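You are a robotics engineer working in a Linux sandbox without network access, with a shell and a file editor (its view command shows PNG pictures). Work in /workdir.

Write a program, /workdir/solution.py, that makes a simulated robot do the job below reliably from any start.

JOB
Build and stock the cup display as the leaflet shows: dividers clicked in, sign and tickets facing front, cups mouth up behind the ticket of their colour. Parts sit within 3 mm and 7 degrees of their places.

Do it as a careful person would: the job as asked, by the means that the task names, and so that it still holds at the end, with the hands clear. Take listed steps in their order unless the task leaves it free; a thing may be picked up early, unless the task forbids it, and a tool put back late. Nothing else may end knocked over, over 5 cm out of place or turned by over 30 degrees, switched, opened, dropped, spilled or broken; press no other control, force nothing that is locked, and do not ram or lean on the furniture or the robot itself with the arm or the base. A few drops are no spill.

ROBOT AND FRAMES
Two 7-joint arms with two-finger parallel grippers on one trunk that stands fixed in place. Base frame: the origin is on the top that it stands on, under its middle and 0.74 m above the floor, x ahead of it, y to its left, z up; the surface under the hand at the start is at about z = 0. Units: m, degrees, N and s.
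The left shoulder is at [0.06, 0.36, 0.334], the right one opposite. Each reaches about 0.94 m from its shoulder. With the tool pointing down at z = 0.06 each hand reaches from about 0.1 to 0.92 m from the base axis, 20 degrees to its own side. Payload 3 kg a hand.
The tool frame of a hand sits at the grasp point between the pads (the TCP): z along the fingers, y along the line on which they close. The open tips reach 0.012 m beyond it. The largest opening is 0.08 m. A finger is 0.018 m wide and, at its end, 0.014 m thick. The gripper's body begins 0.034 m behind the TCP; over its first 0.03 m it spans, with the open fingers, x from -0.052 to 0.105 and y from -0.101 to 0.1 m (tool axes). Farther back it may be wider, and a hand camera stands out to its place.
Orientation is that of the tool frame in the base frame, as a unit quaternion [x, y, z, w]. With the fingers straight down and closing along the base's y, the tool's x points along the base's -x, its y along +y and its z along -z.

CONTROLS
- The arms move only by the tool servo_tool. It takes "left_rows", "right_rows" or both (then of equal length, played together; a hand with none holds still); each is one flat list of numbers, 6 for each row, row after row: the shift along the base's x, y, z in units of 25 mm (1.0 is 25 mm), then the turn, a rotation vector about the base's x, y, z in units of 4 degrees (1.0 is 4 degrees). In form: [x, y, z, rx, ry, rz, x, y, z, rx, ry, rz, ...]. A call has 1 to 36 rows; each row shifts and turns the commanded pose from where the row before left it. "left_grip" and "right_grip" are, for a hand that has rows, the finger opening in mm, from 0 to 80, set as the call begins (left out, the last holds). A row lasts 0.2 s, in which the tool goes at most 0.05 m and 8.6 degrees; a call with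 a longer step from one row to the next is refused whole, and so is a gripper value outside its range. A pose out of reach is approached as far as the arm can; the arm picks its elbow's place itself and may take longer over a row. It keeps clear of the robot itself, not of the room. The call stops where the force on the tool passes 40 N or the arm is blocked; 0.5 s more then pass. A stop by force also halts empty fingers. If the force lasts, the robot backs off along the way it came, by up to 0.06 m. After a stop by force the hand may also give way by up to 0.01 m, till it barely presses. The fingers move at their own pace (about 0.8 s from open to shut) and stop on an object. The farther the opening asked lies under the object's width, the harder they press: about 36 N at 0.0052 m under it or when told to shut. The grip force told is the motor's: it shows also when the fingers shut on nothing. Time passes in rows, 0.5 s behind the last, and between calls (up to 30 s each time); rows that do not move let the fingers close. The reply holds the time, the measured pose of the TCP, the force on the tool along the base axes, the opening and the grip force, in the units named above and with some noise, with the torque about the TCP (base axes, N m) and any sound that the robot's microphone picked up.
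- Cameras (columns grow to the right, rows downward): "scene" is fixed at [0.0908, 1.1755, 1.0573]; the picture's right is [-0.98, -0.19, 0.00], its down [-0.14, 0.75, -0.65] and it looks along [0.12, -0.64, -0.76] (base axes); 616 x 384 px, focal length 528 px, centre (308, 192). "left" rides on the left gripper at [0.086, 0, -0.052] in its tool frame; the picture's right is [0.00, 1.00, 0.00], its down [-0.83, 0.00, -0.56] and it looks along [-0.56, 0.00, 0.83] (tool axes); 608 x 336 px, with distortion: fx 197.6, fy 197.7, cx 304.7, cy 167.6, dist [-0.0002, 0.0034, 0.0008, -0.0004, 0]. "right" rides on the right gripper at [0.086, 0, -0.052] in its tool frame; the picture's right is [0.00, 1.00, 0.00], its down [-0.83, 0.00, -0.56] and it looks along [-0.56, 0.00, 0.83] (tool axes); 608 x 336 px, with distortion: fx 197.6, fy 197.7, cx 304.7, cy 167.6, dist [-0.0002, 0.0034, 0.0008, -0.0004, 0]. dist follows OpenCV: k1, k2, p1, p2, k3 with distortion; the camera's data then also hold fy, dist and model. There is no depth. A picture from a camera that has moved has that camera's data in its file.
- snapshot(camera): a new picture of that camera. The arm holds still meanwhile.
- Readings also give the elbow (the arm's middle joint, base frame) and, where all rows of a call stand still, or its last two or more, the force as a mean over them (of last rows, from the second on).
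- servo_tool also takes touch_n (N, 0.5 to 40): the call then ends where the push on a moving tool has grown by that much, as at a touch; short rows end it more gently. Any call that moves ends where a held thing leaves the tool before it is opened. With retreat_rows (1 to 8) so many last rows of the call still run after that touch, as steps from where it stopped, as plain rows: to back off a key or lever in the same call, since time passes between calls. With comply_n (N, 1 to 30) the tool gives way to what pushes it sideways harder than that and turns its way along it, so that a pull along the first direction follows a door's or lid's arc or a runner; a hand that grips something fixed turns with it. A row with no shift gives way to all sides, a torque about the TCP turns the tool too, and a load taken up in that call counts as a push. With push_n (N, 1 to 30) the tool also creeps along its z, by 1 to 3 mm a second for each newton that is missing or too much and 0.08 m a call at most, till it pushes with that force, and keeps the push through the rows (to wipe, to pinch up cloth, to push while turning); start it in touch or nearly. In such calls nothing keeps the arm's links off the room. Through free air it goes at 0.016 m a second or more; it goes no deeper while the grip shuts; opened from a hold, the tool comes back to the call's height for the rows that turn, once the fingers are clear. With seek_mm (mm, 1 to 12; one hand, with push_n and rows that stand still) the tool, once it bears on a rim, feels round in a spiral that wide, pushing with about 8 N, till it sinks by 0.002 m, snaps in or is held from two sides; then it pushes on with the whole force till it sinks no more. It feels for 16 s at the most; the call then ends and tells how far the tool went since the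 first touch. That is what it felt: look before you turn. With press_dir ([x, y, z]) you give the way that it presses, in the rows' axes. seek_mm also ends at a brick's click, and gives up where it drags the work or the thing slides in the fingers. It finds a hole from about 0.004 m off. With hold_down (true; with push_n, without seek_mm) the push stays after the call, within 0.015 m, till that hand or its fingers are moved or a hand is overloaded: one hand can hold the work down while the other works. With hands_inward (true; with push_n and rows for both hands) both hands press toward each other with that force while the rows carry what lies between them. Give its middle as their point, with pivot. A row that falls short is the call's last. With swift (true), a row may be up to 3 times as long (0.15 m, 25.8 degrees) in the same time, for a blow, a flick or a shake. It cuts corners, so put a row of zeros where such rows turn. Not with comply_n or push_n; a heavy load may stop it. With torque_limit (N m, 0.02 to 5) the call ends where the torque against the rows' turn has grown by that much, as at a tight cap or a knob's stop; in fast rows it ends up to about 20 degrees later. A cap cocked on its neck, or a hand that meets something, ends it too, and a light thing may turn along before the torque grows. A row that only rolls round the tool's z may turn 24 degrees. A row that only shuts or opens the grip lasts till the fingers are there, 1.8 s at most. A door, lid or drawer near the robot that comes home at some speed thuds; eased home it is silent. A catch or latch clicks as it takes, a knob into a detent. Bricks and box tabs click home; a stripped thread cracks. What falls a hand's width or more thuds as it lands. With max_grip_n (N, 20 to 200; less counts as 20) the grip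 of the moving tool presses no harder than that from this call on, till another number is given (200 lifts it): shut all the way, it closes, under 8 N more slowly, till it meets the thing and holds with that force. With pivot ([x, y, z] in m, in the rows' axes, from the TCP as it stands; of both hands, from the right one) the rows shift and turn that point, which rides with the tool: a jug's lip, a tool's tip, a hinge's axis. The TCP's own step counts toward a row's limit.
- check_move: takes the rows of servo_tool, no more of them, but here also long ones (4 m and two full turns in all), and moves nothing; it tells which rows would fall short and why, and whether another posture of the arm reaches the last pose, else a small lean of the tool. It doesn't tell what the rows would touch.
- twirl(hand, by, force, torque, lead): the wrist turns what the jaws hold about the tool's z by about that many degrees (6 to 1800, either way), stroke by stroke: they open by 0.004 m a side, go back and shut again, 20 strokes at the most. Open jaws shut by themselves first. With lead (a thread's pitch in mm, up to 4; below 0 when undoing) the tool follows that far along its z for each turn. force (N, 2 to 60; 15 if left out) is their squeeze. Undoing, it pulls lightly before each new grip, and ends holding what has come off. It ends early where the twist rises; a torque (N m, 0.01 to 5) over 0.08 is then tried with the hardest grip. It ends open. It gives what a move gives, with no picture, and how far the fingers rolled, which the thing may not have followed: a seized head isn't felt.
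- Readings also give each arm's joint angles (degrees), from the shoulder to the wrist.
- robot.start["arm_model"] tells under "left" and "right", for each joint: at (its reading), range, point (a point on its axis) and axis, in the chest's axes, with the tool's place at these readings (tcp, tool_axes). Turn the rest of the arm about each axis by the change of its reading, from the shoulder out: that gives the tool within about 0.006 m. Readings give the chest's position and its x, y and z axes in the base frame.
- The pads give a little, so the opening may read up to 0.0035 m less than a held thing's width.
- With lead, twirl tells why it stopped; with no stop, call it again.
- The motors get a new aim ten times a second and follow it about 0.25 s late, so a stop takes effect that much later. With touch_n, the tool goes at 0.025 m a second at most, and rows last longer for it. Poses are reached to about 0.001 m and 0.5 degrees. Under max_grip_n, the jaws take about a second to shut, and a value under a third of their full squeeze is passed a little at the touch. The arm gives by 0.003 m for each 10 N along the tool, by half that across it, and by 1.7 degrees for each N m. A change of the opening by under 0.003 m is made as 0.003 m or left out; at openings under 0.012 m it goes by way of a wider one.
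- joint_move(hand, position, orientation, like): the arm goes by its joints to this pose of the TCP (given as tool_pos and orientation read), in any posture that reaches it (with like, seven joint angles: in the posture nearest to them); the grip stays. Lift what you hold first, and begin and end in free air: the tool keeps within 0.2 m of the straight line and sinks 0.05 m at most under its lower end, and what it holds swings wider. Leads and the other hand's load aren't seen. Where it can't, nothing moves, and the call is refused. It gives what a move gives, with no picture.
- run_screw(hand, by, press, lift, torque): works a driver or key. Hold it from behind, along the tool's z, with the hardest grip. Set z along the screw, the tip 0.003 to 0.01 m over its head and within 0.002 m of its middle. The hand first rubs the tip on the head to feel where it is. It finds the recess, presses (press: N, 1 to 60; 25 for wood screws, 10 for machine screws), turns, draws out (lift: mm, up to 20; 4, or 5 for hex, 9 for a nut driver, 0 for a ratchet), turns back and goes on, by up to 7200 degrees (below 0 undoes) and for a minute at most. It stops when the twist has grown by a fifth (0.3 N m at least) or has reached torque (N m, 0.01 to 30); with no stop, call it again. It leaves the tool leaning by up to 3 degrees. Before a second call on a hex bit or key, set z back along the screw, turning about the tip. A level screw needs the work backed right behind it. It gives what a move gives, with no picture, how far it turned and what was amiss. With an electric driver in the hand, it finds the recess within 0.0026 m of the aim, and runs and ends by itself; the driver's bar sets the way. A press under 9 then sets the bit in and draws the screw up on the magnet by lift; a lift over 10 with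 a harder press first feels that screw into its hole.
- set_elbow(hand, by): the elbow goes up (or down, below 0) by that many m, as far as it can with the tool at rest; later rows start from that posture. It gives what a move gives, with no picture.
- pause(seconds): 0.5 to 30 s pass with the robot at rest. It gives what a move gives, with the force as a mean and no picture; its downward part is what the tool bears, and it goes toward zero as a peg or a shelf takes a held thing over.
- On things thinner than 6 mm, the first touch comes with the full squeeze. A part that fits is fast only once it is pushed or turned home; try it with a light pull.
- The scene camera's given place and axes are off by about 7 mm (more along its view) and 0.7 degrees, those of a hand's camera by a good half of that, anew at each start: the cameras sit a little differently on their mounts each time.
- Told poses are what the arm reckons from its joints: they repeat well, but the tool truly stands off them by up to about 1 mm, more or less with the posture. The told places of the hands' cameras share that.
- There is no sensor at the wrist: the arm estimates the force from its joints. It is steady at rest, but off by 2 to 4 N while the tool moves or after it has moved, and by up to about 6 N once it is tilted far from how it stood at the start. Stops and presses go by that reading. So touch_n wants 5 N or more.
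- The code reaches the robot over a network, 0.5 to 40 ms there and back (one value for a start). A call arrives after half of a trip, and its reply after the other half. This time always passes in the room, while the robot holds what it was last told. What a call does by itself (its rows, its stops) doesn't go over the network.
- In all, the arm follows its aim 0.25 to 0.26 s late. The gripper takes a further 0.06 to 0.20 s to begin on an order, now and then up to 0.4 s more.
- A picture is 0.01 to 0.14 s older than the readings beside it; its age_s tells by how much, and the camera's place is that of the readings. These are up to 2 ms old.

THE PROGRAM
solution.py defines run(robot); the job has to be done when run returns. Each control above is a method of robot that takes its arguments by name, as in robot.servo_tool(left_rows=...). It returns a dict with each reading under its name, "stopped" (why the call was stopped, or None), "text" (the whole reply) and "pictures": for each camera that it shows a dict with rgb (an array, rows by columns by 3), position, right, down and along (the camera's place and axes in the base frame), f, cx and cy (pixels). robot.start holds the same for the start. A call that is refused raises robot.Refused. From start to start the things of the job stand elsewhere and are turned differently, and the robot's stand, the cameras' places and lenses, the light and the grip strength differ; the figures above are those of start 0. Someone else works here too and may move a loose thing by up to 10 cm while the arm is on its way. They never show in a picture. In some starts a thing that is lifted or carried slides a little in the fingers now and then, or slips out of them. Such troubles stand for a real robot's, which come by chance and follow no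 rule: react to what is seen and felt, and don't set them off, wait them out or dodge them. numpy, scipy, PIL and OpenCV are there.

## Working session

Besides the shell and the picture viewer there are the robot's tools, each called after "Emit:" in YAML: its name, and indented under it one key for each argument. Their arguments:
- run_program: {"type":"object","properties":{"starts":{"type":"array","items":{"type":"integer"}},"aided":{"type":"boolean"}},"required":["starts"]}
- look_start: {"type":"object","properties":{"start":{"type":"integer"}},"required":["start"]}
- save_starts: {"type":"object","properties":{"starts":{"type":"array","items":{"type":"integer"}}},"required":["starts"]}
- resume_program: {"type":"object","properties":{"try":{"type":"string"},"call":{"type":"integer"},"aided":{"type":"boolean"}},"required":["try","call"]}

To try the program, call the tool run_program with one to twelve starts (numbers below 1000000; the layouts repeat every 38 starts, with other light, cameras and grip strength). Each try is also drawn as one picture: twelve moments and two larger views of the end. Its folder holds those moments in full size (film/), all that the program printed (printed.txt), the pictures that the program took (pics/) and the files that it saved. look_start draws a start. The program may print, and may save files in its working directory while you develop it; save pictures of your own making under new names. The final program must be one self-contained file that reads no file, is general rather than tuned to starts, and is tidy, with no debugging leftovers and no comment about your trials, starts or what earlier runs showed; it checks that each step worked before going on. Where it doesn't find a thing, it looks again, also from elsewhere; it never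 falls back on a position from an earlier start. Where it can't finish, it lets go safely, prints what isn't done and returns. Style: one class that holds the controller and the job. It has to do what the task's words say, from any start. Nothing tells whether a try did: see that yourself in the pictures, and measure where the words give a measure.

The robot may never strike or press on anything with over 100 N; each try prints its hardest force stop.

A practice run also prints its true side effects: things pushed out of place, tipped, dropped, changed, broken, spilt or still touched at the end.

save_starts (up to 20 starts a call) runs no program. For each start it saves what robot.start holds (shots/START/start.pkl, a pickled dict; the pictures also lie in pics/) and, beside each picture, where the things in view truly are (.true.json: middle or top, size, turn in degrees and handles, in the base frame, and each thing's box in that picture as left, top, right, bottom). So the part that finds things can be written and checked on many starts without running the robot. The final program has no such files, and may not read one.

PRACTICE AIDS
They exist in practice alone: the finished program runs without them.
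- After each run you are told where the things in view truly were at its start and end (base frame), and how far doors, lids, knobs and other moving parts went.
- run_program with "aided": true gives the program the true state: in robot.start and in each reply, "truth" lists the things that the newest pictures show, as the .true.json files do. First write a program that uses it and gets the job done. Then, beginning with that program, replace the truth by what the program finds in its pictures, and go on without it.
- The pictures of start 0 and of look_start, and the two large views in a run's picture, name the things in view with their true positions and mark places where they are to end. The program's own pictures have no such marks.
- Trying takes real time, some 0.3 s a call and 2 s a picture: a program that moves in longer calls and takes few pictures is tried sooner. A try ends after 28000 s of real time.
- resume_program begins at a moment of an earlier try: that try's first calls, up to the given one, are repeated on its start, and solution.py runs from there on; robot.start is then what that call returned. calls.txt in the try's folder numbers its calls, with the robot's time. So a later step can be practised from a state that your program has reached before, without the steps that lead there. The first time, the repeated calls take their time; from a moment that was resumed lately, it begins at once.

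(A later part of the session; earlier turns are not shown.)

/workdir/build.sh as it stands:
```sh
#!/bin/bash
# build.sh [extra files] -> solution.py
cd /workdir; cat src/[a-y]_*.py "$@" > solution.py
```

```bash
cd /workdir && cat src/h_insert.py dev.py probe.py slips.py z_run.py x3.py
```

```text
    # ------------------------------------------------------------ taking and leaving

    def grip(self, hand, item, hold):
        """Shuts the fingers on a part. False if they end at another width than its own."""
        before = self.opening(hand)
        self.set_opening(hand, 0, max_grip_n=hold.force)
        self.load[hand] = SimpleNamespace(item=item, hold=hold, pose=inverse(hold.pose))
        if not self.holds(hand):
            self.load[hand] = None
            self.set_opening(hand, before)
        return bool(self.load[hand])

    def holds(self, hand):
        width = self.load[hand].hold.width
        return max(width - 12 * MM, width / 2) < self.opening(hand) < width + 2.5 * MM

    def check_load(self, hand):
        if self.load[hand] and not self.holds(hand):
            item, self.load[hand], self.at_work = self.load[hand].item, None, self.tool(hand)[:2, 3]
            self.things, self.lost = [other for other in self.things if other is not item], [item]
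            raise RuntimeError(f"a {item.kind} slipped out of the {hand} hand")

    def rise(self, hand, height):
        self.servo(hand, shift(z=min(height, 0.02)) @ self.aim[hand], pace=5 * MM)
        if height > 0.02:
            self.servo(hand, shift(z=height - 0.02) @ self.aim[hand])

    def reach_down(self, hand, tool, hold):
        """Lowers the open hand round a part. Where the fingers have little room, they feel for the gap."""
        narrow = hold.opening - hold.width < 4 * MM
        for aside in PROBES if narrow else PROBES[:1]:
            goal = tool @ shift(y=aside)
            if not self.servo(hand, shift(z=0.02 if narrow else 0.035) @ goal, touch_n=12):
                return False
            self.servo(hand, goal, touch_n=5 if narrow else 8, pace=3 * MM)
            if norm(self.tool(hand)[:3, 3] - goal[:3, 3]) < 2.5 * MM:
                return True
            if not self.now["stopped"]:
                return False
            self.rise(hand, 4 * MM)
        return False

    def take_hold(self, plan):
        hand, item, hold = plan.hand, plan.item, plan.hold
        self.at_work = item.pose[:2, 3]
        self.park(OTHER[hand])
        self.set_opening(hand, hold.opening)
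        self.travel(hand, plan.joints)
        self.look_again(hand, item)
        reached = self.reach_down(hand, item.pose @ hold.pose, hold)
        if reached and not upright(item) and self.feel(hand, shift(z=-4 * MM) @ self.aim[hand]):
            self.rise(hand, 0.5 * MM)
        if not (reached and self.grip(hand, item, hold)):
            self.rise(hand, LIFT[item.kind])
            raise RuntimeError(f"the {hand} hand missed a {item.kind}")

    def pick(self, plan):
        self.take_hold(plan)
        self.rise(plan.hand, LIFT[plan.item.kind])
        self.check_load(plan.hand)

    def drag(self, plan):
        hand, rack = plan.hand, plan.item.stand
        self.take_hold(plan)
        start = self.tool(hand)[:3, 3]
        self.servo(hand, frame(plan.step) @ self.aim[hand], touch_n=12, pace=4 * MM)
        self.move_stand(rack, frame((self.tool(hand)[:3, 3] - start) * (1, 1, 0)) @ rack.pose)
        self.set_opening(hand, plan.hold.release)
        self.load[hand] = None
        self.rise(hand, LIFT[plan.item.kind])

    def hand_over(self, plan):
        giver, taker, second = plan.hand, plan.leave.hand, plan.leave.hold
        self.travel(giver, plan.meeting.give)
        self.check_load(giver)
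        self.set_opening(taker, second.wide)
        self.travel(taker, plan.meeting.take)
        tool = self.tool(giver) @ self.load[giver].pose @ second.pose
        taken = self.servo(taker, tool, touch_n=8, pace=5 * MM) and self.grip(taker, plan.item, second)
        leaving = giver if taken else taker
        if taken:
            self.set_opening(giver, plan.hold.opening)
            self.load[giver] = None
        self.servo(leaving, self.aim[leaving] @ shift(z=-BACK_OFF), pace=0.01)
        self.park(leaving)
        if not taken:
            raise RuntimeError(f"the {taker} hand missed the {plan.item.kind} in the other hand")

    def feel(self, hand, goal):
        """Lowers the tool to the goal. True if it bears on something first, which one more short step has to confirm."""
        while not self.servo(hand, goal, touch_n=5, pace=1.2 * MM):
            here = self.tool(hand)
            if not self.now["stopped"]:
                raise RuntimeError(f"the {hand} arm fell short")
            self.servo(hand, shift(z=-2 * MM) @ here, rest=1)
            self.check_load(hand)
            if here[2, 3] - self.tool(hand)[2, 3] < 1 * MM:
                self.servo(hand, here)
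                return True
            if self.tool(hand)[2, 3] < goal[2, 3]:
                break
        return False

    def insert(self, hand, end, side):
        """Sets one lower corner into the slot, slides it to the slot's end, levels the part and lowers it."""
        load = self.load[hand]
        kind, pitch = load.item.kind, ENTRY_PITCH[load.item.kind]

        def tool_at(along, across, sink, pitch=pitch, wag=0.0):
            return end @ pitched(kind, side, along, across, sink, pitch, wag) @ inverse(load.pose)

        def felt():
            return slot_offsets(kind, side, inverse(end) @ self.tool(hand) @ load.pose)

        # The part may have slid in the fingers: a touch beyond the slot's end tells how low it hangs.
        if not self.servo(hand, tool_at(RIM_TOUCH, 0, -20 * MM), touch_n=12):
            raise RuntimeError(f"the {kind} met something above its slot")
        if self.feel(hand, tool_at(RIM_TOUCH, 0, 2.5 * MM)):
            load.pose = load.pose @ shift(z=felt()[2])
        for across in PROBES:
            self.servo(hand, tool_at(*felt()[:2], -3 * MM), tool_at(-ENTRY_INSET, across, -3 * MM), pace=3 * MM)
            if not self.feel(hand, tool_at(-ENTRY_INSET, across, 4 * MM)) or felt()[2] > 2 * MM:
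                break
        else:
            raise RuntimeError(f"the {kind} did not find its slot")
        sink = min(felt()[2] - 0.5 * MM, 3.5 * MM)
        for _ in range(3):
            unhindered = self.servo(hand, tool_at(6.5 * MM, across, sink), touch_n=5, pace=1 * MM)
            if felt()[0] > -1.5 * MM:
                break
        if unhindered and kind != "sign":
            raise RuntimeError(f"the {kind} did not meet the end of its slot")
        along = felt()[0]
        self.servo(hand, tool_at(along, across, sink, 0), pace=2 * MM)
        if kind == "sign":
            # Left upright it might fall back in its wide slot, so it is leant on the front lip.
            across += 3.2 * MM
            self.servo(hand, tool_at(along, across, sink, 0), pace=2 * MM)
        bottom = SLOT_DEPTH - load.hold.drop
        self.feel(hand, tool_at(along - 0.3 * MM, across, bottom + (0 if load.hold.drop else 3 * MM), 0))
        enough = 3 * MM if kind == "divider" else max(bottom - 4 * MM, 5.5 * MM)
        if felt()[2] > enough:
            return
        # The trailing corner hangs on the slot's lip: it is wagged from side to side under a light push.
        along, across, _ = felt()
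        for wag in WAGS:
            self.servo(hand, tool_at(along, across, min(felt()[2] + 2.5 * MM, bottom + MM), 0, wag), pace=1.5 * MM, rest=2)
            if felt()[2] > enough + 0.5 * MM:
                self.feel(hand, tool_at(along, across, bottom, 0))
                return
        raise RuntimeError(f"the {kind} jams in its slot")

    def click_in(self, hand, leave):
        """Presses on a divider with one shut finger, ever harder, until it is heard to snap home."""
        tool = fingertip_on(leave.end, leave.hold)
        self.set_opening(hand, 0, max_grip_n=200)
        self.servo(hand, shift(z=0.012) @ tool, touch_n=12)
        if self.feel(hand, shift(z=-4 * MM) @ tool):
            touching = min(self.tool(hand), tool, key=lambda pose: pose[2, 3])
            for depth in np.arange(7, 17, 2) * MM:
                if self.snapped or not self.servo(hand, shift(z=-depth) @ touching, pace=2 * MM, rest=2):
                    break
        self.servo(hand, shift(z=0.05) @ tool, pace=0.01)
        if not self.snapped:
            raise RuntimeError("a divider did not click in")

    def set_down(self, hand, end):
        tool = end @ inverse(self.load[hand].pose)
        if not self.servo(hand, shift(z=0.02) @ tool, touch_n=8, pace=0.01):
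            raise RuntimeError("the part met something above its place")
        self.feel(hand, shift(z=-3 * MM) @ tool)

    def put(self, leave):
        hand = leave.hand
        item = self.load[hand].item
        self.travel(hand, leave.joints)
        self.at_work = leave.end[:2, 3]
        self.check_load(hand)
        if leave.side:
            self.insert(hand, leave.end, leave.side)
        else:
            self.set_down(hand, leave.end)
        self.set_opening(hand, leave.opening)
        self.load[hand], item.pose, item.stand = None, leave.end, None
        self.rise(hand, LIFT[item.kind])

    def put_back(self, hand):
        """Frees a hand that could not finish: the part goes back to where it was, or onto a clear spot."""
        item, hold = self.load[hand].item, self.load[hand].hold
        origin = [] if item.stand else [SimpleNamespace(pose=item.pose, slotted=item.kind == "sign")]
        self.known = {}
        for spot in itertools.chain(origin, self.resting_spots(item)):
            if leave := self.way_to_leave(hand, item, hold, spot):
                return self.put(leave)
        raise RuntimeError(f"there is nowhere to leave the {item.kind}")

    def carry_out(self, plan):
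        item, leave = plan.item, plan.leave
        self.pick(plan)
        if plan.meeting:
            self.hand_over(plan)
        self.snapped = False
        self.put(leave)
        final = any(plan.place is place for place in self.places)
        if final and item.kind == "divider" and not self.snapped:
            self.click_in(leave.hand, leave)
        if self.check_placed(leave.hand, item) and final:
            plan.place.item, item.place = item, plan.place


# ======== development only
import time as _time, pickle as _pickle, traceback as _tb
np.set_printoptions(suppress=True,linewidth=200)
_LOG=None
def log(*a):
    global _LOG
    if _LOG is None: _LOG=open('log.txt','w')
    _LOG.write(' '.join(str(x) for x in a)+'\n'); _LOG.flush()
def mm(v): return (np.asarray(v)*1000).round(1)
def extra(s): return [l[:90] for l in s.now['text'].split('\n') if not l.startswith(('left_','right_','time_s','chest','left joints','right joints','stop'))]
def show(s,h,tag=''):
    d,r=step_between(s.aim[h],s.tool(h))
    log(tag,h[0],mm(s.tool(h)[:3,3]),'e',mm(d),r.round(1),'F',np.round(s.now[h+'_ft_force']).astype(int),'w',mm(s.opening(h)),(s.now['stopped'] or '')[:110],extra(s) or '')
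def truth_of(reply):
    T=reply.get('truth',[]); return T['things'] if isinstance(T,dict) else T
def truth_things(T):
    out=[]
    for t in T:
        n=t['name'];c=t['centre'];col=next((k for k in LANES if k in n),None); it=None
        if 'divider' in n: it=thing('divider',planar(c[0],c[1],t['yaw']+90,c[2])@turn('x',t['tilt']*(t['tilt']>45)))
        elif 'front stop' in n: it=thing('stop',planar(c[0],c[1],t['yaw']+180,c[2]))
        elif 'price ticket' in n: it=thing('ticket',planar(c[0],c[1],t['yaw']+180,c[2]),col)
        elif n=='header sign': it=thing('sign',planar(c[0],c[1],t['yaw']+180,c[2]))
        elif n.startswith('small') and n.endswith('cup'): it=thing('cup',planar(c[0],c[1],0,c[2]),col)
        if it: it.raw=(t['yaw'],t['tilt']); out.append(it)
    return out
def hdesc(h):
    h=SimpleNamespace(**vars(h))
    z=h.pose[:3,2]
    return f"w{h.width*1000:.0f} lean{np.degrees(np.arccos(min(1,-z[2]))):.0f} at{mm(h.pose[:3,3]).astype(int).tolist()} op{h.opening*1000:.0f}".replace(', ',',')
def desc(p):
    if not p: return None
    return f"{p.item.kind} {p.item.colour or ''} {mm(p.item.pose[:2,3])} {p.hand[0]} {hdesc(p.hold)}"+(f" -> {hdesc(p.leave.hold)}" if p.meeting else '')+f" to {mm(p.leave.end[:2,3])} side{p.leave.side} c{p.cost:.1f}"
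def camera_pose(position,azimuth,lean):
    return frame(position)@turn('z',azimuth)@turn('y',34-lean)@DOWN@shift(*-CAMERA[:3,3])
def trace():
    "log every low servo call"
    old=CupDisplay.servo
    def servo(s,hand,*poses,**k):
        r=old(s,hand,*poses,**k); c=getattr(s,'ctx',None)
        if c:
            end,side=c; L=s.load[hand]; P=inverse(end)@s.tool(hand)@L.pose
            log('   ',mm(slot_offsets(L.item.kind,side,P)),'rot',Rotation.from_matrix(P[:3,:3]).as_rotvec(degrees=True).round(1),'F',(end[:3,:3].T@s.now[hand+'_ft_force']).round().astype(int),'w',mm(s.opening(hand)),'seek' if 'seek_mm' in k else '',(s.now['stopped'] or '')[29:60],[e for e in extra(s) if 'heard' in e] or '')
        elif s.now['stopped'] or extra(s): show(s,hand,'  !')
        return r
    CupDisplay.servo=servo
    ins=CupDisplay.insert
    def insert(s,hand,end,side):
        s.ctx=(end,side)
        try: return ins(s,hand,end,side)
        finally: s.ctx=None
    CupDisplay.insert=insert
    co=CupDisplay.carry_out
    def carry_out(s,p):
        log(f"[{s.now['time_s']:.0f}s {_time.time()-T0:.0f}r]",desc(p)); return co(s,p)
    CupDisplay.carry_out=carry_out
T0=_time.time()
def complete(things):
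    "fill in the rack, the holder and cards missing from the truth"
    t=next((t for t in things if t.kind=='ticket'),None)
    if t is None: return things
    R=t.pose@shift(-{'green':1,'red':0,'yellow':-1}[t.colour]*.068,-.024); R[2,3]=0
    new=[thing('ticket',R@shift(k*.068,.024,.023),c) for c,k in (('green',1),('red',0),('yellow',-1))]+[thing('stop',R@shift(k*.068,-.024,.03)) for k in (1,0,-1)]
    keep=[]
    for t in things+new:
        if not any(o.kind==t.kind and norm(o.pose[:3,3]-t.pose[:3,3])<.006 for o in keep): keep.append(t)
    keep.append(thing('rack',R))
    for t in keep:
        if t.kind in('stop','ticket') and np.abs(apply(inverse(R),t.pose[:3,3])[:2]).tolist()<[.08,.03] and abs(apply(inverse(R),t.pose[:3,3])[1])<.03: t.stand=keep[-1]
    for t in things:
        if t.kind=='sign': H=t.pose.copy(); H[2,3]=0; keep.append(thing('holder',H)); break
    return keep
SEEN={}; LIMIT=2500
_look=CupDisplay.look
def look(s,h):
    class R:
        def __getattr__(_,n): return getattr(robot,n)
        def snapshot(_,camera):
            r=robot.snapshot(camera=camera); LAST['keys']=list(r); s.truth=truth_things(truth_of(r))
            for t in truth_of(r): SEEN[(t['name'],tuple(t['centre']))]=t
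            return r
    robot,s.robot=s.robot,R()
    try: v=_look(s,h)
    finally: s.robot=robot
    META.append(dict(h=h,opening=v.opening,pose=v.pose.tolist(),tool=v.tool.tolist(),tag=getattr(s,'tag',''),load=s.load[h] and (s.load[h].item.kind,s.load[h].item.colour,s.load[h].pose.tolist()),
                     things=[(t.kind,t.colour,t.pose.tolist(),bool(t.place)) for t in s.things],truth=[(t.kind,t.colour,t.pose.tolist(),t.raw) for t in s.truth]))
    return v
META=[]; LAST={}
def print(*a):
    LAST['said']=a[0]; log('SAY',*a)
def dump():
    import json; json.dump(META,open('meta.json','w'))
def nearest(seen,item,pos):
    c=[t for t in seen if t.kind==item.kind and t.colour==item.colour]
    return min(c,key=lambda t:norm(t.pose[:3,3]-pos),default=None)
def err(seen,item,P=None):
    P=item.pose if P is None else P; t=nearest(seen,item,P[:3,3])
    if not t or norm(t.pose[:3,3]-P[:3,3])>.03: return None,'?'
    d=P[:3,:3].T@(t.pose[:3,3]-P[:3,3]); return norm(d),f"{mm(d).tolist()} y{(yaw_of(t.pose)-yaw_of(P)+90)%180-90 if item.kind!='cup' else 0:.0f} t{t.raw[1]}".replace(', ',',')
def wrap(name,after,before=None):
    old=getattr(CupDisplay,name)
    def f(s,*a,**k):
        s.tag=name; b=before and before(s,*a); r=old(s,*a,**k); s.result,s.before=r,b; after(s,*a); return r
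    setattr(CupDisplay,name,f)
_support=support
def support(*a):
    LAST['share']=r=_support(*a); return r
def after_survey(s):
    T=truth_things(SEEN.values()); E=[err(T,t) for t in s.things if t.kind in KIT]
    log('SURVEY tray',mm(s.tray.pose[:2,3]),'%.2f'%yaw_of(s.tray.pose),'missing',s.missing(),'maxerr',mm(max([e for e,_ in E if e is not None] or [0])),'unmatched',sum(e is None for e,_ in E),'fixtures',len(s.fixtures),'lying',sum(t.kind=='divider' and not upright(t) for t in s.things),f"{s.now['time_s']:.0f}s {_time.time()-T0:.0f}r")
def after_again(s,h,item): log('  seen',item.kind,err(s.truth,item)[1],'share %.2f'%LAST['share'][0])
def after_placed(s,h,item):
    if item.kind in('divider','stop'): s.look(h)
    e,t=err(s.truth,item,s.before); log('  placed',item.kind,t,'fit',mm((inverse(s.before)@item.pose)[:3,3]),'share %.2f'%LAST['share'][0],s.result,'BAD' if e and e>.0027 else ''); dump()
CupDisplay.look=look
wrap('survey',after_survey); wrap('look_again',after_again); wrap('check_placed',after_placed,lambda s,h,item:item.pose)
_rec=CupDisplay.recover
def recover(s):
    log(f"  RECOVER {s.now['time_s']:.0f}s",LAST.get('said'),(s.now['stopped'] or '')[:90],[(h[0],mm(s.tool(h)[:3,3]),mm(s.opening(h))) for h in HANDS if s.tool(h)[2,3]<.4]); s.tag='recover'; SEEN.clear(); old=list(s.things)
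    try: _rec(s)
    finally: dump()
    for t in truth_things(SEEN.values()):
        e=min((norm(o.pose[:3,3]-t.pose[:3,3]) for o in old if o.kind==t.kind),default=1)
        if e>.004: log('    truth',t.kind,t.colour,mm(t.pose[:3,3]),t.raw,'off',mm(e),'now',mm(min((norm(o.pose[:3,3]-t.pose[:3,3]) for o in s.things if o.kind==t.kind),default=1)))
    log('    missing',s.missing())
CupDisplay.recover=recover
def after_review(s):
    T=truth_things(SEEN.values()); log('REVIEW',[(p.kind[0],err(T,p.item,p.pose)[1]) for p in s.places if p.item and (err(T,p.item,p.pose)[0] or 0)>.002],'open',len(s.open_places('cup')),'seen',sum(err(T,p.item,p.pose)[0] is not None for p in s.places if p.item)); dump()
wrap('review_cups',after_review,lambda s:SEEN.clear())
_feel=CupDisplay.feel
def feel(s,h,goal):
    c,s.ctx=getattr(s,'ctx',None),None; s.quiet=[]
    try: r=_feel(s,h,goal)
    finally: q,s.quiet,s.ctx=s.quiet,None,c
    if c:
        end,side=c; L=s.load[h]; log('    feel',r,mm(slot_offsets(L.item.kind,side,inverse(end)@s.tool(h)@L.pose)),q)
    else: log('    feel',r,'left',mm(s.tool(h)[2,3]-goal[2,3]),q)
    return r
CupDisplay.feel=feel
_servo=CupDisplay.servo
def servo(s,h,*poses,**k):
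    z=s.tool(h)[2,3]; sn=s.snapped; r=_servo(s,h,*poses,**k); heard=[e for e in extra(s) if 'heard' in e]
    if getattr(s,'quiet',None) is not None:
        if k.get('rest'): s.quiet.append((float(mm(z-s.tool(h)[2,3])),round(s.now[h+'_ft_force'][2])))
        if heard: s.quiet.append(heard)
    elif getattr(s,'tag','')=='click_in' and k.get('rest')==2: log('    press',mm(s.tool(h)[2,3]),np.round(s.now[h+'_ft_force']).astype(int),heard or '')
    elif getattr(s,'ctx',None) and k.get('touch_n')==5:
        end,side=s.ctx; L=s.load[h]; log('    along',r,mm(slot_offsets(L.item.kind,side,inverse(end)@s.tool(h)@L.pose)))
    elif s.now['stopped'] or extra(s): show(s,h,'  !')
    return r
CupDisplay.servo=servo
_insert=CupDisplay.insert
def insert(s,hand,end,side):
    s.ctx=(end,side); p=s.load[hand].pose; L=s.load[hand]
    try: return _insert(s,hand,end,side)
    finally:
        s.ctx=None; d=(inverse(p)@L.pose)[2,3]
        if abs(d)>.002: log('    SLID',mm(d))
CupDisplay.insert=insert
wrap('click_in',lambda *a:None)
_co=CupDisplay.carry_out
def carry_out(s,p):
    if s.now['time_s']>LIMIT: raise SystemExit(LAST['keys'])
    log(f"[{s.now['time_s']:.0f}s {_time.time()-T0:.0f}r]",desc(p)); return _co(s,p)
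CupDisplay.carry_out=carry_out
def run(robot):
    s=CupDisplay(robot); LAST['s']=s
    try:
        s.run()
    except BaseException: log('CRASH',_tb.format_exc()[-700:])
    dump(); log('end',s.now['time_s'],round(_time.time()-T0),'placed',sum(bool(p.item) for p in s.places))
_fs=fallen_sightings
def fallen_sightings(views,name,spot,radius):
    r=_fs(views,name,spot,radius)
    log('     ','far' if radius>.1 else 'close',name,len(views),mm(spot).round(),[(mm(f.pose[:3,3]).round().astype(int).tolist(),int(np.degrees(np.arccos(np.clip(f.pose[2,2],-1,1)))),round(float(f.merit),2)) for f in r[:1]])
    for m in META[-len(views):] if views else []: m['fall']=(name,list(spot),radius,len(META)); m['raw']=list(SEEN.values())
    return r
LIMIT=1900; RNG=None; PLAN={}; CHANCE={'divider':.3,'stop':.35,'ticket':.45,'cup':.15,'sign':.3}
def lose(s,h):
    L=s.load[h]; log('   SLIP',L.item.kind,PLAN.pop('mode'),mm((s.tool(h)@L.pose)[:3,3]))
    _servo(s,h,rest=3,opening=L.hold.width+4*MM); _servo(s,h,rest=2,opening=L.hold.width+10*MM)
    L.hold=copy.copy(L.hold); L.hold.width=.2; s.check_load(h)
_pick=CupDisplay.pick
def pick(s,p):
    PLAN.clear(); k=p.item.kind
    if RNG.random()<CHANCE[k] and not getattr(s,'cool',0): PLAN['mode']=RNG.choice(['above','entry'] if k=='sign' else ['lift','carry','carry','above','entry']); s.cool=2
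    else: s.cool=max(getattr(s,'cool',0)-1,0)
    _pick(s,p)
    if PLAN.get('mode')=='lift': lose(s,p.hand)
CupDisplay.pick=pick
_put=CupDisplay.put
def put(s,leave):
    h=leave.hand
    if PLAN.get('mode')=='carry':
        way=[s.joints(h)]+s.route(h,leave.joints); i=RNG.integers(len(way)-1); s.travel(h,way[i]+RNG.uniform(.2,.8)*(way[i+1]-way[i])); lose(s,h)
    if PLAN.get('mode') in('above','entry'):
        s.travel(h,leave.joints)
        if PLAN['mode']=='entry': s.servo(h,shift(z=-.025)@s.aim[h],touch_n=8)
        lose(s,h)
    _put(s,leave)
CupDisplay.put=put
_run=run
def run(robot):
    global RNG
    RNG=np.random.default_rng(int(abs(robot.start['left_tool_pos'][1])*1e4)+int(robot.start['pictures']['left']['f']*100)); _run(robot)


def run(robot):
    CupDisplay(robot).run()
def run(robot):
    s=CupDisplay(robot)
    try:
        s.survey(); s.do_step('divider')
    except BaseException: log('CRASH',_tb.format_exc()[-700:])
    dump(); log('end',s.now['time_s'],round(_time.time()-T0),'placed',sum(bool(p.item) for p in s.places))
```

```bash
cd /workdir && cat smoke.py && diff <(cat tmp/src_ctx8/f_look.py) src/f_look.py | head -80; ls runs | tail -20
```

```text
"smoke.py run start: kinematic mock that replays the nearest recorded picture"
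import sys,os,inspect; sys.path.insert(0,'/workdir')
import numpy as np, solution as S, mock, data
from sight import told
class M(mock.Mock):
    def snapshot(s,camera):
        T=S.tool_pose(camera,s.q[camera])@S.CAMERA
        d=min((d for h,d in s.P if h==camera),key=lambda d:np.abs(told(d)-T).sum()+int(d["name"].split("_")[0])*2e-4); '-v' in sys.argv and print(camera,T[:3,3].round(3),told(d)[:3,3].round(3),np.abs(told(d)-T).sum().round(3)); return {'pictures':{camera:d}}
    def servo_tool(s,**k):
        for h in S.HANDS:
            if k.get(h+'_grip')==0:
                f=next((f.frame for f in inspect.stack(0) if f.function=='grip'),None)
                if f: k[h+'_grip']=f.f_locals['hold'].width*1000
        s.st['time_s']+=1
        if k.get('touch_n')==5 and np.random.rand()<.3:
            return s.out('touch')
        r=super().servo_tool(**k); r['text']='heard: snap' if k.get('rest',1) and np.random.rand()<.3 else ''; return r
np.random.seed(1); os.makedirs('/workdir/tmp/smoke',exist_ok=True); os.chdir('/workdir/tmp/smoke')
m=M(S,int(sys.argv[2])); m.P=data.pictures(sys.argv[1]); S.LIMIT=1e9; S.run(m)
29a30,32
>     def look_closely(self, x, y):
>         return self.look_from([looking_at(x, y, azimuth, 32, 0.22) for azimuth in (90, -90, 0, 45, -45, 135, -135)], enough=3)
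> 
102,113c105,122
<                 others = [row for item in self.things if item.kind == kind for row in solids_of(item)]
<                 foot = np.array([[*fit.pose[:2, 3], 8 * MM]])
<                 if kind in self.missing() and solid_gaps(foot, 0.0, [WALLS[0], *others])[0] > 4 * MM:
<                     self.note(views, kind, fit.pose)
< 
<     def note(self, views, kind, pose):
<         """Adds a sighted part to the known things."""
<         item = thing(kind, pose, colour_of(views, pose) if kind == "cup" else None)
<         if kind == "divider" and upright(item) and pose[0, 0] < 0:
<             item.pose = measured(views, kind, pose @ turn("z", 180)).pose
<         if kind == "sign":
<             foot = apply(pose, (0, 0, -SIZE[kind][2] / 2))
---
>                 if kind in self.missing() and self.unclaimed(fit.pose, (kind, "tray")):
>                     self.note(views, thing(kind, fit.pose))
> 
>     def unclaimed(self, pose, kinds):
>         """Whether no known thing of these kinds stands where a part is sighted."""
>         others = [row for item in self.things if item.kind in kinds for row in solids_of(item)]
>         return solid_gaps(np.array([[*pose[:2, 3], 8 * MM]]), 0.0, [WALLS[0], *others])[0] > 4 * MM
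> 
>     def note(self, views, item):
>         """Adds a sighted part to the known things, the right way round."""
>         if item.kind == "cup":
>             item.colour = colour_of(views, item.pose)
>         if item.kind == "ticket":
>             item.pose = label_out(views, item.pose)
>         if item.kind == "divider" and upright(item) and item.pose[0, 0] < 0:
>             item.pose = measured(views, "divider", item.pose @ turn("z", 180)).pose
>         if item.kind == "sign" and self.unclaimed(item.pose, ["tray"]):
>             foot = apply(item.pose, (0, 0, -SIZE["sign"][2] / 2))
115,116c124,125
<             self.things.append(thing("holder", planar(*foot[:2], yaw_of(pose))))
<         if kind != "cup" or item.colour:
---
>             self.things.append(thing("holder", planar(*foot[:2], yaw_of(item.pose))))
>         if item.kind != "cup" or item.colour:
118a128,141
>     def search_fallen(self, kind, spot):
>         """Looks for a lost part round the spot where it was last had: from afar, then closely at what may be it."""
>         had = [item.colour for item in self.things if item.kind == kind]
>         colour = next(colour for colour in LANES if colour not in had) if kind == "ticket" else None
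>         name, tried = guise_of(thing(kind, np.eye(4), colour)), []
>         for lead in fallen_sightings(self.look_round(*spot), name, spot, 0.14):
>             where = lead.pose[:2, 3]
>             if len(tried) < 4 and self.unclaimed(lead.pose, KIT) and all(norm(where - other) > 0.03 for other in tried):
>                 tried.append(where)
>                 views = self.look_closely(*where)
>                 for fit in fallen_sightings(views, name, where, 0.035):
>                     if fit.merit > 0.55 and self.unclaimed(fit.pose, KIT):
>                         return self.note(views, thing(kind, fit.pose, colour))
> 
154c177
<         views, guesses, edges = [self.look(hand)], [item.pose], looks(guise_of(item)).edges
---
>         guesses, edges = [item.pose], looks(guise_of(item)).edges
157d179
<             views = self.look_round(*item.pose[:2, 3])
160,162c182,188
<         pose = max((fitted(views, edges, guess, freedom, (5, 3, 2, 1.5)) for guess in guesses),
<                    key=lambda pose: support(views, edges, pose)[1])
<         if support(views, edges, pose)[0] < 0.35:
---
>         for thorough in (item.kind == "sign", True):
>             views = self.look_round(*item.pose[:2, 3]) if thorough else [self.look(hand)]
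>             pose = max((fitted(views, edges, guess, freedom, (5, 3, 2, 1.5)) for guess in guesses),
>                        key=lambda pose: support(views, edges, pose)[1])
>             if support(views, edges, pose)[0] > 0.35:
>                 break
>         else:
039_start57
040_start40
040_start47
040_start48
040_start55
040_start57
040_start58
040_start63
040_start64
041_start39
041_start41
041_start44
041_start50
041_start65
041_start95
042_start41
042_start50
042_start65
043_start50
044_start50
```

```bash
cd /workdir && cp -r src tmp/src_ctx9 && ./build.sh dev.py probe.py slips.py && python3 -c "import solution"
```

```text
(no output)
```

Emit:
run_program:
  starts: [14,3,22,9]
  aided: true

```text
start 14: the program ran to its end; ended at 2120 s after 1677 calls; force stops 1, the hardest at 42 N; side effects: none; picture: runs/045_start14/film.png
truly, at the start (base frame, m): front stop middle [0.192, -0.055, 0.03], turned -97.0 degrees; red price ticket middle [0.136, -0.117, 0.023], turned -97.0 degrees; small red cup middle [0.35, -0.14, 0.03], turned -90.0 degrees; small red cup middle [0.452, -0.254, 0.03], turned -106.0 degrees; front stop middle [0.184, -0.123, 0.03], turned -97.0 degrees; yellow price ticket middle [0.128, -0.184, 0.023], turned -97.0 degrees; small yellow cup middle [0.335, -0.25, 0.03], turned -92.0 degrees; small yellow cup middle [0.475, -0.035, 0.03], turned 148.0 degrees; front stop middle [0.176, -0.19, 0.03], turned -97.0 degrees; green price ticket middle [0.145, -0.049, 0.023], turned -97.0 degrees; small green cup middle [0.35, -0.052, 0.03], turned -40.0 degrees; small green cup middle [0.45, -0.157, 0.03], turned -68.0 degrees; header sign middle [0.512, 0.379, 0.08], turned -80.0 degrees; lane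 divider middle [0.277, 0.311, 0.023], turned -106.0 degrees; lane divider middle [0.317, 0.377, 0.023], turned -89.0 degrees; lane divider middle [0.31, 0.418, 0.023], turned -85.0 degrees
truly, at the end (base frame, m): front stop middle [0.225, 0.337, 0.025], turned 90.0 degrees; red price ticket middle [0.165, -0.119, 0.035], turned -103.0 degrees; small red cup middle [0.35, -0.14, 0.03], turned -90.0 degrees; small red cup middle [0.452, -0.254, 0.03], turned -106.0 degrees; front stop middle [0.226, 0.199, 0.031], turned -90.0 degrees; yellow price ticket middle [0.204, 0.13, 0.024], turned -90.0 degrees; small yellow cup middle [0.335, -0.25, 0.03], turned -92.0 degrees; small yellow cup middle [0.475, -0.035, 0.03], turned 148.0 degrees; front stop middle [0.226, 0.13, 0.031], turned -90.0 degrees; green price ticket middle [0.204, 0.06, 0.024], turned -90.0 degrees; small green cup middle [0.35, -0.052, 0.03], turned -40.0 degrees; small green cup middle [0.45, -0.157, 0.03], turned -68.0 degrees; header sign middle [0.514, 0.379, 0.08], turned -80.0 degrees; lane divider middle [0.302, 0.095, 0.029], turned -90.0 degrees; lane divider middle [0.302, 0.165, 0.029], turned -90.0 degrees; lane divider middle [0.302, 0.235, 0.029], turned -90.0 degrees

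start 3: the program ran to its end; ended at 484 s after 335 calls; force stops 0; side effects: none; picture: runs/045_start3/film.png
truly, at the start (base frame, m): front stop middle [0.215, -0.101, 0.03], turned -127.0 degrees; red price ticket middle [0.136, -0.127, 0.023], turned -127.0 degrees; small red cup middle [0.35, -0.14, 0.03], turned -90.0 degrees; small red cup middle [0.521, -0.243, 0.03], turned -93.0 degrees; front stop middle [0.174, -0.156, 0.03], turned -127.0 degrees; yellow price ticket middle [0.095, -0.182, 0.023], turned -127.0 degrees; small yellow cup middle [0.302, -0.263, 0.03], turned -83.0 degrees; small yellow cup middle [0.452, -0.024, 0.03], turned -112.0 degrees; front stop middle [0.134, -0.211, 0.03], turned -127.0 degrees; green price ticket middle [0.176, -0.073, 0.023], turned -127.0 degrees; small green cup middle [0.348, -0.052, 0.03], turned -43.0 degrees; small green cup middle [0.446, -0.13, 0.03], turned -92.0 degrees; header sign middle [0.454, 0.43, 0.08], turned -74.0 degrees; lane divider middle [0.262, 0.294, 0.004], turned -88.0 degrees; lane divider middle [0.275, 0.359, 0.023], turned -90.0 degrees; lane divider middle [0.298, 0.389, 0.023], turned -92.0 degrees
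truly, at the end (base frame, m): front stop middle [0.215, -0.101, 0.03], turned -127.0 degrees; red price ticket middle [0.136, -0.127, 0.023], turned -127.0 degrees; small red cup middle [0.35, -0.14, 0.03], turned -90.0 degrees; small red cup middle [0.521, -0.243, 0.03], turned -93.0 degrees; front stop middle [0.174, -0.156, 0.03], turned -127.0 degrees; yellow price ticket middle [0.095, -0.182, 0.023], turned -127.0 degrees; small yellow cup middle [0.302, -0.263, 0.03], turned -83.0 degrees; small yellow cup middle [0.452, -0.024, 0.03], turned -112.0 degrees; front stop middle [0.134, -0.211, 0.03], turned -127.0 degrees; green price ticket middle [0.176, -0.073, 0.023], turned -127.0 degrees; small green cup middle [0.348, -0.052, 0.03], turned -43.0 degrees; small green cup middle [0.446, -0.13, 0.03], turned -92.0 degrees; header sign middle [0.454, 0.43, 0.08], turned -74.0 degrees; lane divider middle [0.302, 0.165, 0.029], turned -90.0 degrees; lane divider middle [0.303, 0.095, 0.029], turned -90.0 degrees; lane divider middle [0.379, 0.256, 0.018], turned -85.0 degrees

start 22: the program ran to its end; ended at 2184 s after 1686 calls; force stops 3, the hardest at 61 N; side effects: none; picture: runs/045_start22/film.png
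truly, at the start (base frame, m): front stop middle [0.168, 0.112, 0.03], turned -75.0 degrees; red price ticket middle [0.139, 0.034, 0.023], turned -75.0 degrees; small red cup middle [0.343, 0.056, 0.03], turned -93.0 degrees; small red cup middle [0.554, 0.093, 0.03], turned -172.0 degrees; front stop middle [0.185, 0.046, 0.03], turned -75.0 degrees; yellow price ticket middle [0.157, -0.032, 0.023], turned -75.0 degrees; small yellow cup middle [0.403, -0.027, 0.03], turned -8.0 degrees; small yellow cup middle [0.455, 0.171, 0.03], turned -89.0 degrees; front stop middle [0.203, -0.019, 0.03], turned -75.0 degrees; green price ticket middle [0.121, 0.099, 0.023], turned -75.0 degrees; small green cup middle [0.357, 0.145, 0.03], turned -41.0 degrees; small green cup middle [0.448, 0.057, 0.03], turned -4.0 degrees; header sign middle [0.438, 0.634, 0.08], turned -80.0 degrees; lane divider middle [0.284, 0.497, 0.023], turned -82.0 degrees; lane divider middle [0.287, 0.555, 0.023], turned -87.0 degrees; lane divider middle [0.198, 0.618, 0.023], turned -96.0 degrees
truly, at the end (base frame, m): front stop middle [0.152, 0.252, 0.031], turned -115.0 degrees; red price ticket middle [0.191, 0.388, 0.024], turned -115.0 degrees; small red cup middle [0.24, 0.362, 0.036], turned 111.0 degrees; small red cup middle [0.29, 0.336, 0.036], turned -98.0 degrees; front stop middle [0.182, 0.315, 0.031], turned -115.0 degrees; yellow price ticket middle [0.162, 0.325, 0.024], turned -115.0 degrees; small yellow cup middle [0.21, 0.299, 0.036], turned -162.0 degrees; small yellow cup middle [0.261, 0.273, 0.036], turned 106.0 degrees; front stop middle [0.211, 0.379, 0.031], turned -115.0 degrees; green price ticket middle [0.132, 0.261, 0.024], turned -115.0 degrees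; small green cup middle [0.18, 0.234, 0.036], turned 169.0 degrees; small green cup middle [0.231, 0.209, 0.036], turned -131.0 degrees; header sign middle [0.391, 0.204, 0.011], turned -115.0 degrees; lane divider middle [0.295, 0.378, 0.029], turned -115.0 degrees; lane divider middle [0.236, 0.252, 0.029], turned -115.0 degrees; lane divider middle [0.265, 0.315, 0.029], turned -115.0 degrees

start 9: the program ran to its end; ended at 2645 s after 2141 calls; force stops 0; side effects: none; picture: runs/045_start9/film.png
truly, at the start (base frame, m): front stop middle [0.175, -0.052, 0.03], turned -59.0 degrees; red price ticket middle [0.169, -0.135, 0.023], turned -59.0 degrees; small red cup middle [0.365, -0.141, 0.03], turned -87.0 degrees; small red cup middle [0.544, -0.174, 0.03], turned -143.0 degrees; front stop middle [0.21, -0.11, 0.03], turned -59.0 degrees; yellow price ticket middle [0.204, -0.193, 0.023], turned -59.0 degrees; small yellow cup middle [0.341, -0.231, 0.03], turned -71.0 degrees; small yellow cup middle [0.464, -0.045, 0.03], turned -105.0 degrees; front stop middle [0.245, -0.169, 0.03], turned -59.0 degrees; green price ticket middle [0.134, -0.077, 0.023], turned -59.0 degrees; small green cup middle [0.35, -0.052, 0.03], turned -40.0 degrees; small green cup middle [0.446, -0.146, 0.03], turned -86.0 degrees; header sign middle [0.435, 0.44, 0.08], turned -105.0 degrees; lane divider middle [0.272, 0.294, 0.023], turned -82.0 degrees; lane divider middle [0.26, 0.352, 0.023], turned -99.0 degrees; lane divider middle [0.275, 0.41, 0.023], turned -93.0 degrees
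truly, at the end (base frame, m): front stop middle [0.226, 0.2, 0.031], turned -90.0 degrees; red price ticket middle [0.204, 0.23, 0.044], turned -90.0 degrees; small red cup middle [0.365, -0.141, 0.03], turned -87.0 degrees; small red cup middle [0.544, -0.174, 0.03], turned -143.0 degrees; front stop middle [0.226, 0.13, 0.031], turned -90.0 degrees; yellow price ticket middle [0.204, 0.13, 0.024], turned -90.0 degrees; small yellow cup middle [0.341, -0.231, 0.03], turned -71.0 degrees; small yellow cup middle [0.464, -0.045, 0.03], turned -105.0 degrees; front stop middle [0.226, 0.062, 0.038], turned -90.0 degrees; green price ticket middle [0.452, 0.037, 0.003], turned 0.0 degrees; small green cup middle [0.35, -0.052, 0.03], turned -40.0 degrees; small green cup middle [0.446, -0.146, 0.03], turned -86.0 degrees; header sign middle [0.435, 0.44, 0.08], turned -105.0 degrees; lane divider middle [0.302, 0.095, 0.029], turned -90.0 degrees; lane divider middle [0.302, 0.165, 0.029], turned -90.0 degrees; lane divider middle [0.302, 0.025, 0.029], turned -90.0 degrees
```

```bash
cd /workdir && for s in 3 14; do echo == $s; grep -E "SURVEY|SAY|SLIP|BAD|CRASH|REVIEW|truth|^end|far |close |missing" runs/045_start$s/log.txt | cut -c1-170 | head -60; done
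```

```text
== 3
SURVEY tray [301.9 130. ] 0.03 missing [] maxerr 1.4 unmatched 1 fixtures 101 lying 1 89s 190r
   SLIP divider carry [383.  277.9 131.2]
SAY Setback: a divider slipped out of the right hand.
    truth divider None [381. 260.  16.] (-83.0, 59) off 124.2 now 12.0
    missing []
SAY Setback: the right hand missed a divider.
      far divider 3 [381. 261.] [([303, 165, 29], 0, 0.75)]
      close divider 3 [379. 254.] [([380, 245, 23], 96, 0.32)]
      close divider 3 [242. 112.] [([278, 95, 29], 0, 0.46)]
      close divider 3 [298. 131.] [([303, 165, 29], 0, 0.7)]
CRASH 7, in _execute_nD
end 484.1 723 placed 3
== 14
SURVEY tray [302. 130.] 0.01 missing [] maxerr 1.0 unmatched 1 fixtures 103 lying 0 88s 184r
   SLIP divider above [308.7  94.8 117.2]
SAY Setback: a divider slipped out of the right hand.
      far divider 3 [335.  95.] [([303, 25, 29], 0, 0.68)]
      close divider 3 [302.  97.] [([304, 95, 29], 0, 0.61)]
    truth divider None [303.  95.  30.] (-90.0, 0) off 70.0 now 1.8
    missing []
SAY Setback: a divider slipped out of the left hand.
    truth divider None [334. 422.  23.] (-84.0, 0) off 48.2 now 0.7
    missing []
   SLIP divider carry [312.8 422.5 110.8]
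SAY Setback: a divider slipped out of the left hand.
    truth divider None [317. 347.   4.] (92.0, 96) off 35.2 now 0.3
    truth divider None [274. 405.  12.] (111.0, 98) off 52.5 now 8.1
    missing []
SAY Setback: a divider does not show where it was.
    truth divider None [264. 439.   4.] (131.0, 96) off 35.5 now 0.5
    missing []
SAY Setback: a divider slipped out of the left hand.
    truth divider None [297. 482.   4.] (88.0, 96) off 318.0 now 0.5
    missing []
SAY Setback: a divider slipped out of the left hand.
    truth divider None [377. 492.   4.] (77.0, 96) off 336.4 now 0.8
    missing []
SAY Setback: a divider slipped out of the left hand.
    truth divider None [376. 491.   4.] (77.0, 96) off 335.2 now 0.9
    missing []
   SLIP stop above [225.6 193.  104.3]
SAY Setback: a stop slipped out of the right hand.
      far stop 3 [226. 191.] [([224, 335, 25], 0, 0.35)]
      close stop 3 [224. 335.] []
      close stop 3 [264. 130.] []
      close stop 3 [345. 200.] []
      close stop 3 [311. 199.] []
    truth stop None [225. 337.  25.] (90.0, 180) off 461.7 now 461.3
    missing ['stop']
SAY Setback: no way to bring a stop to its place.
      far stop 3 [226. 191.] [([353, 130, 22], 89, 0.37)]
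      close stop 3 [353. 130.] []
      close stop 3 [225. 334.] []
      close stop 3 [296. 128.] []
      close stop 3 [319. 200.] []
    truth stop None [225. 337.  25.] (90.0, 180) off 137.1 now 137.1
    missing ['stop']
SAY Setback: no way to bring a stop to its place.
      far stop 3 [226. 191.] [([332, 130, 22], 89, 0.37)]
      close stop 3 [332. 130.] []
      close stop 3 [225. 333.] []
      close stop 3 [255. 128.] []
      close stop 3 [244. 201.] []
    truth stop None [225. 337.  25.] (90.0, 180) off 137.1 now 137.1
    missing ['stop']
SAY Setback: no way to bring a stop to its place.
      far stop 3 [226. 191.] [([295, 200, 22], 89, 0.33)]
      close stop 3 [295. 200.] []
      close stop 3 [225. 333.] []
      close stop 3 [255. 128.] []
    truth stop None [225. 337.  25.] (90.0, 180) off 137.1 now 137.1
    missing ['stop']
SAY Setback: no way to bring a stop to its place.
```

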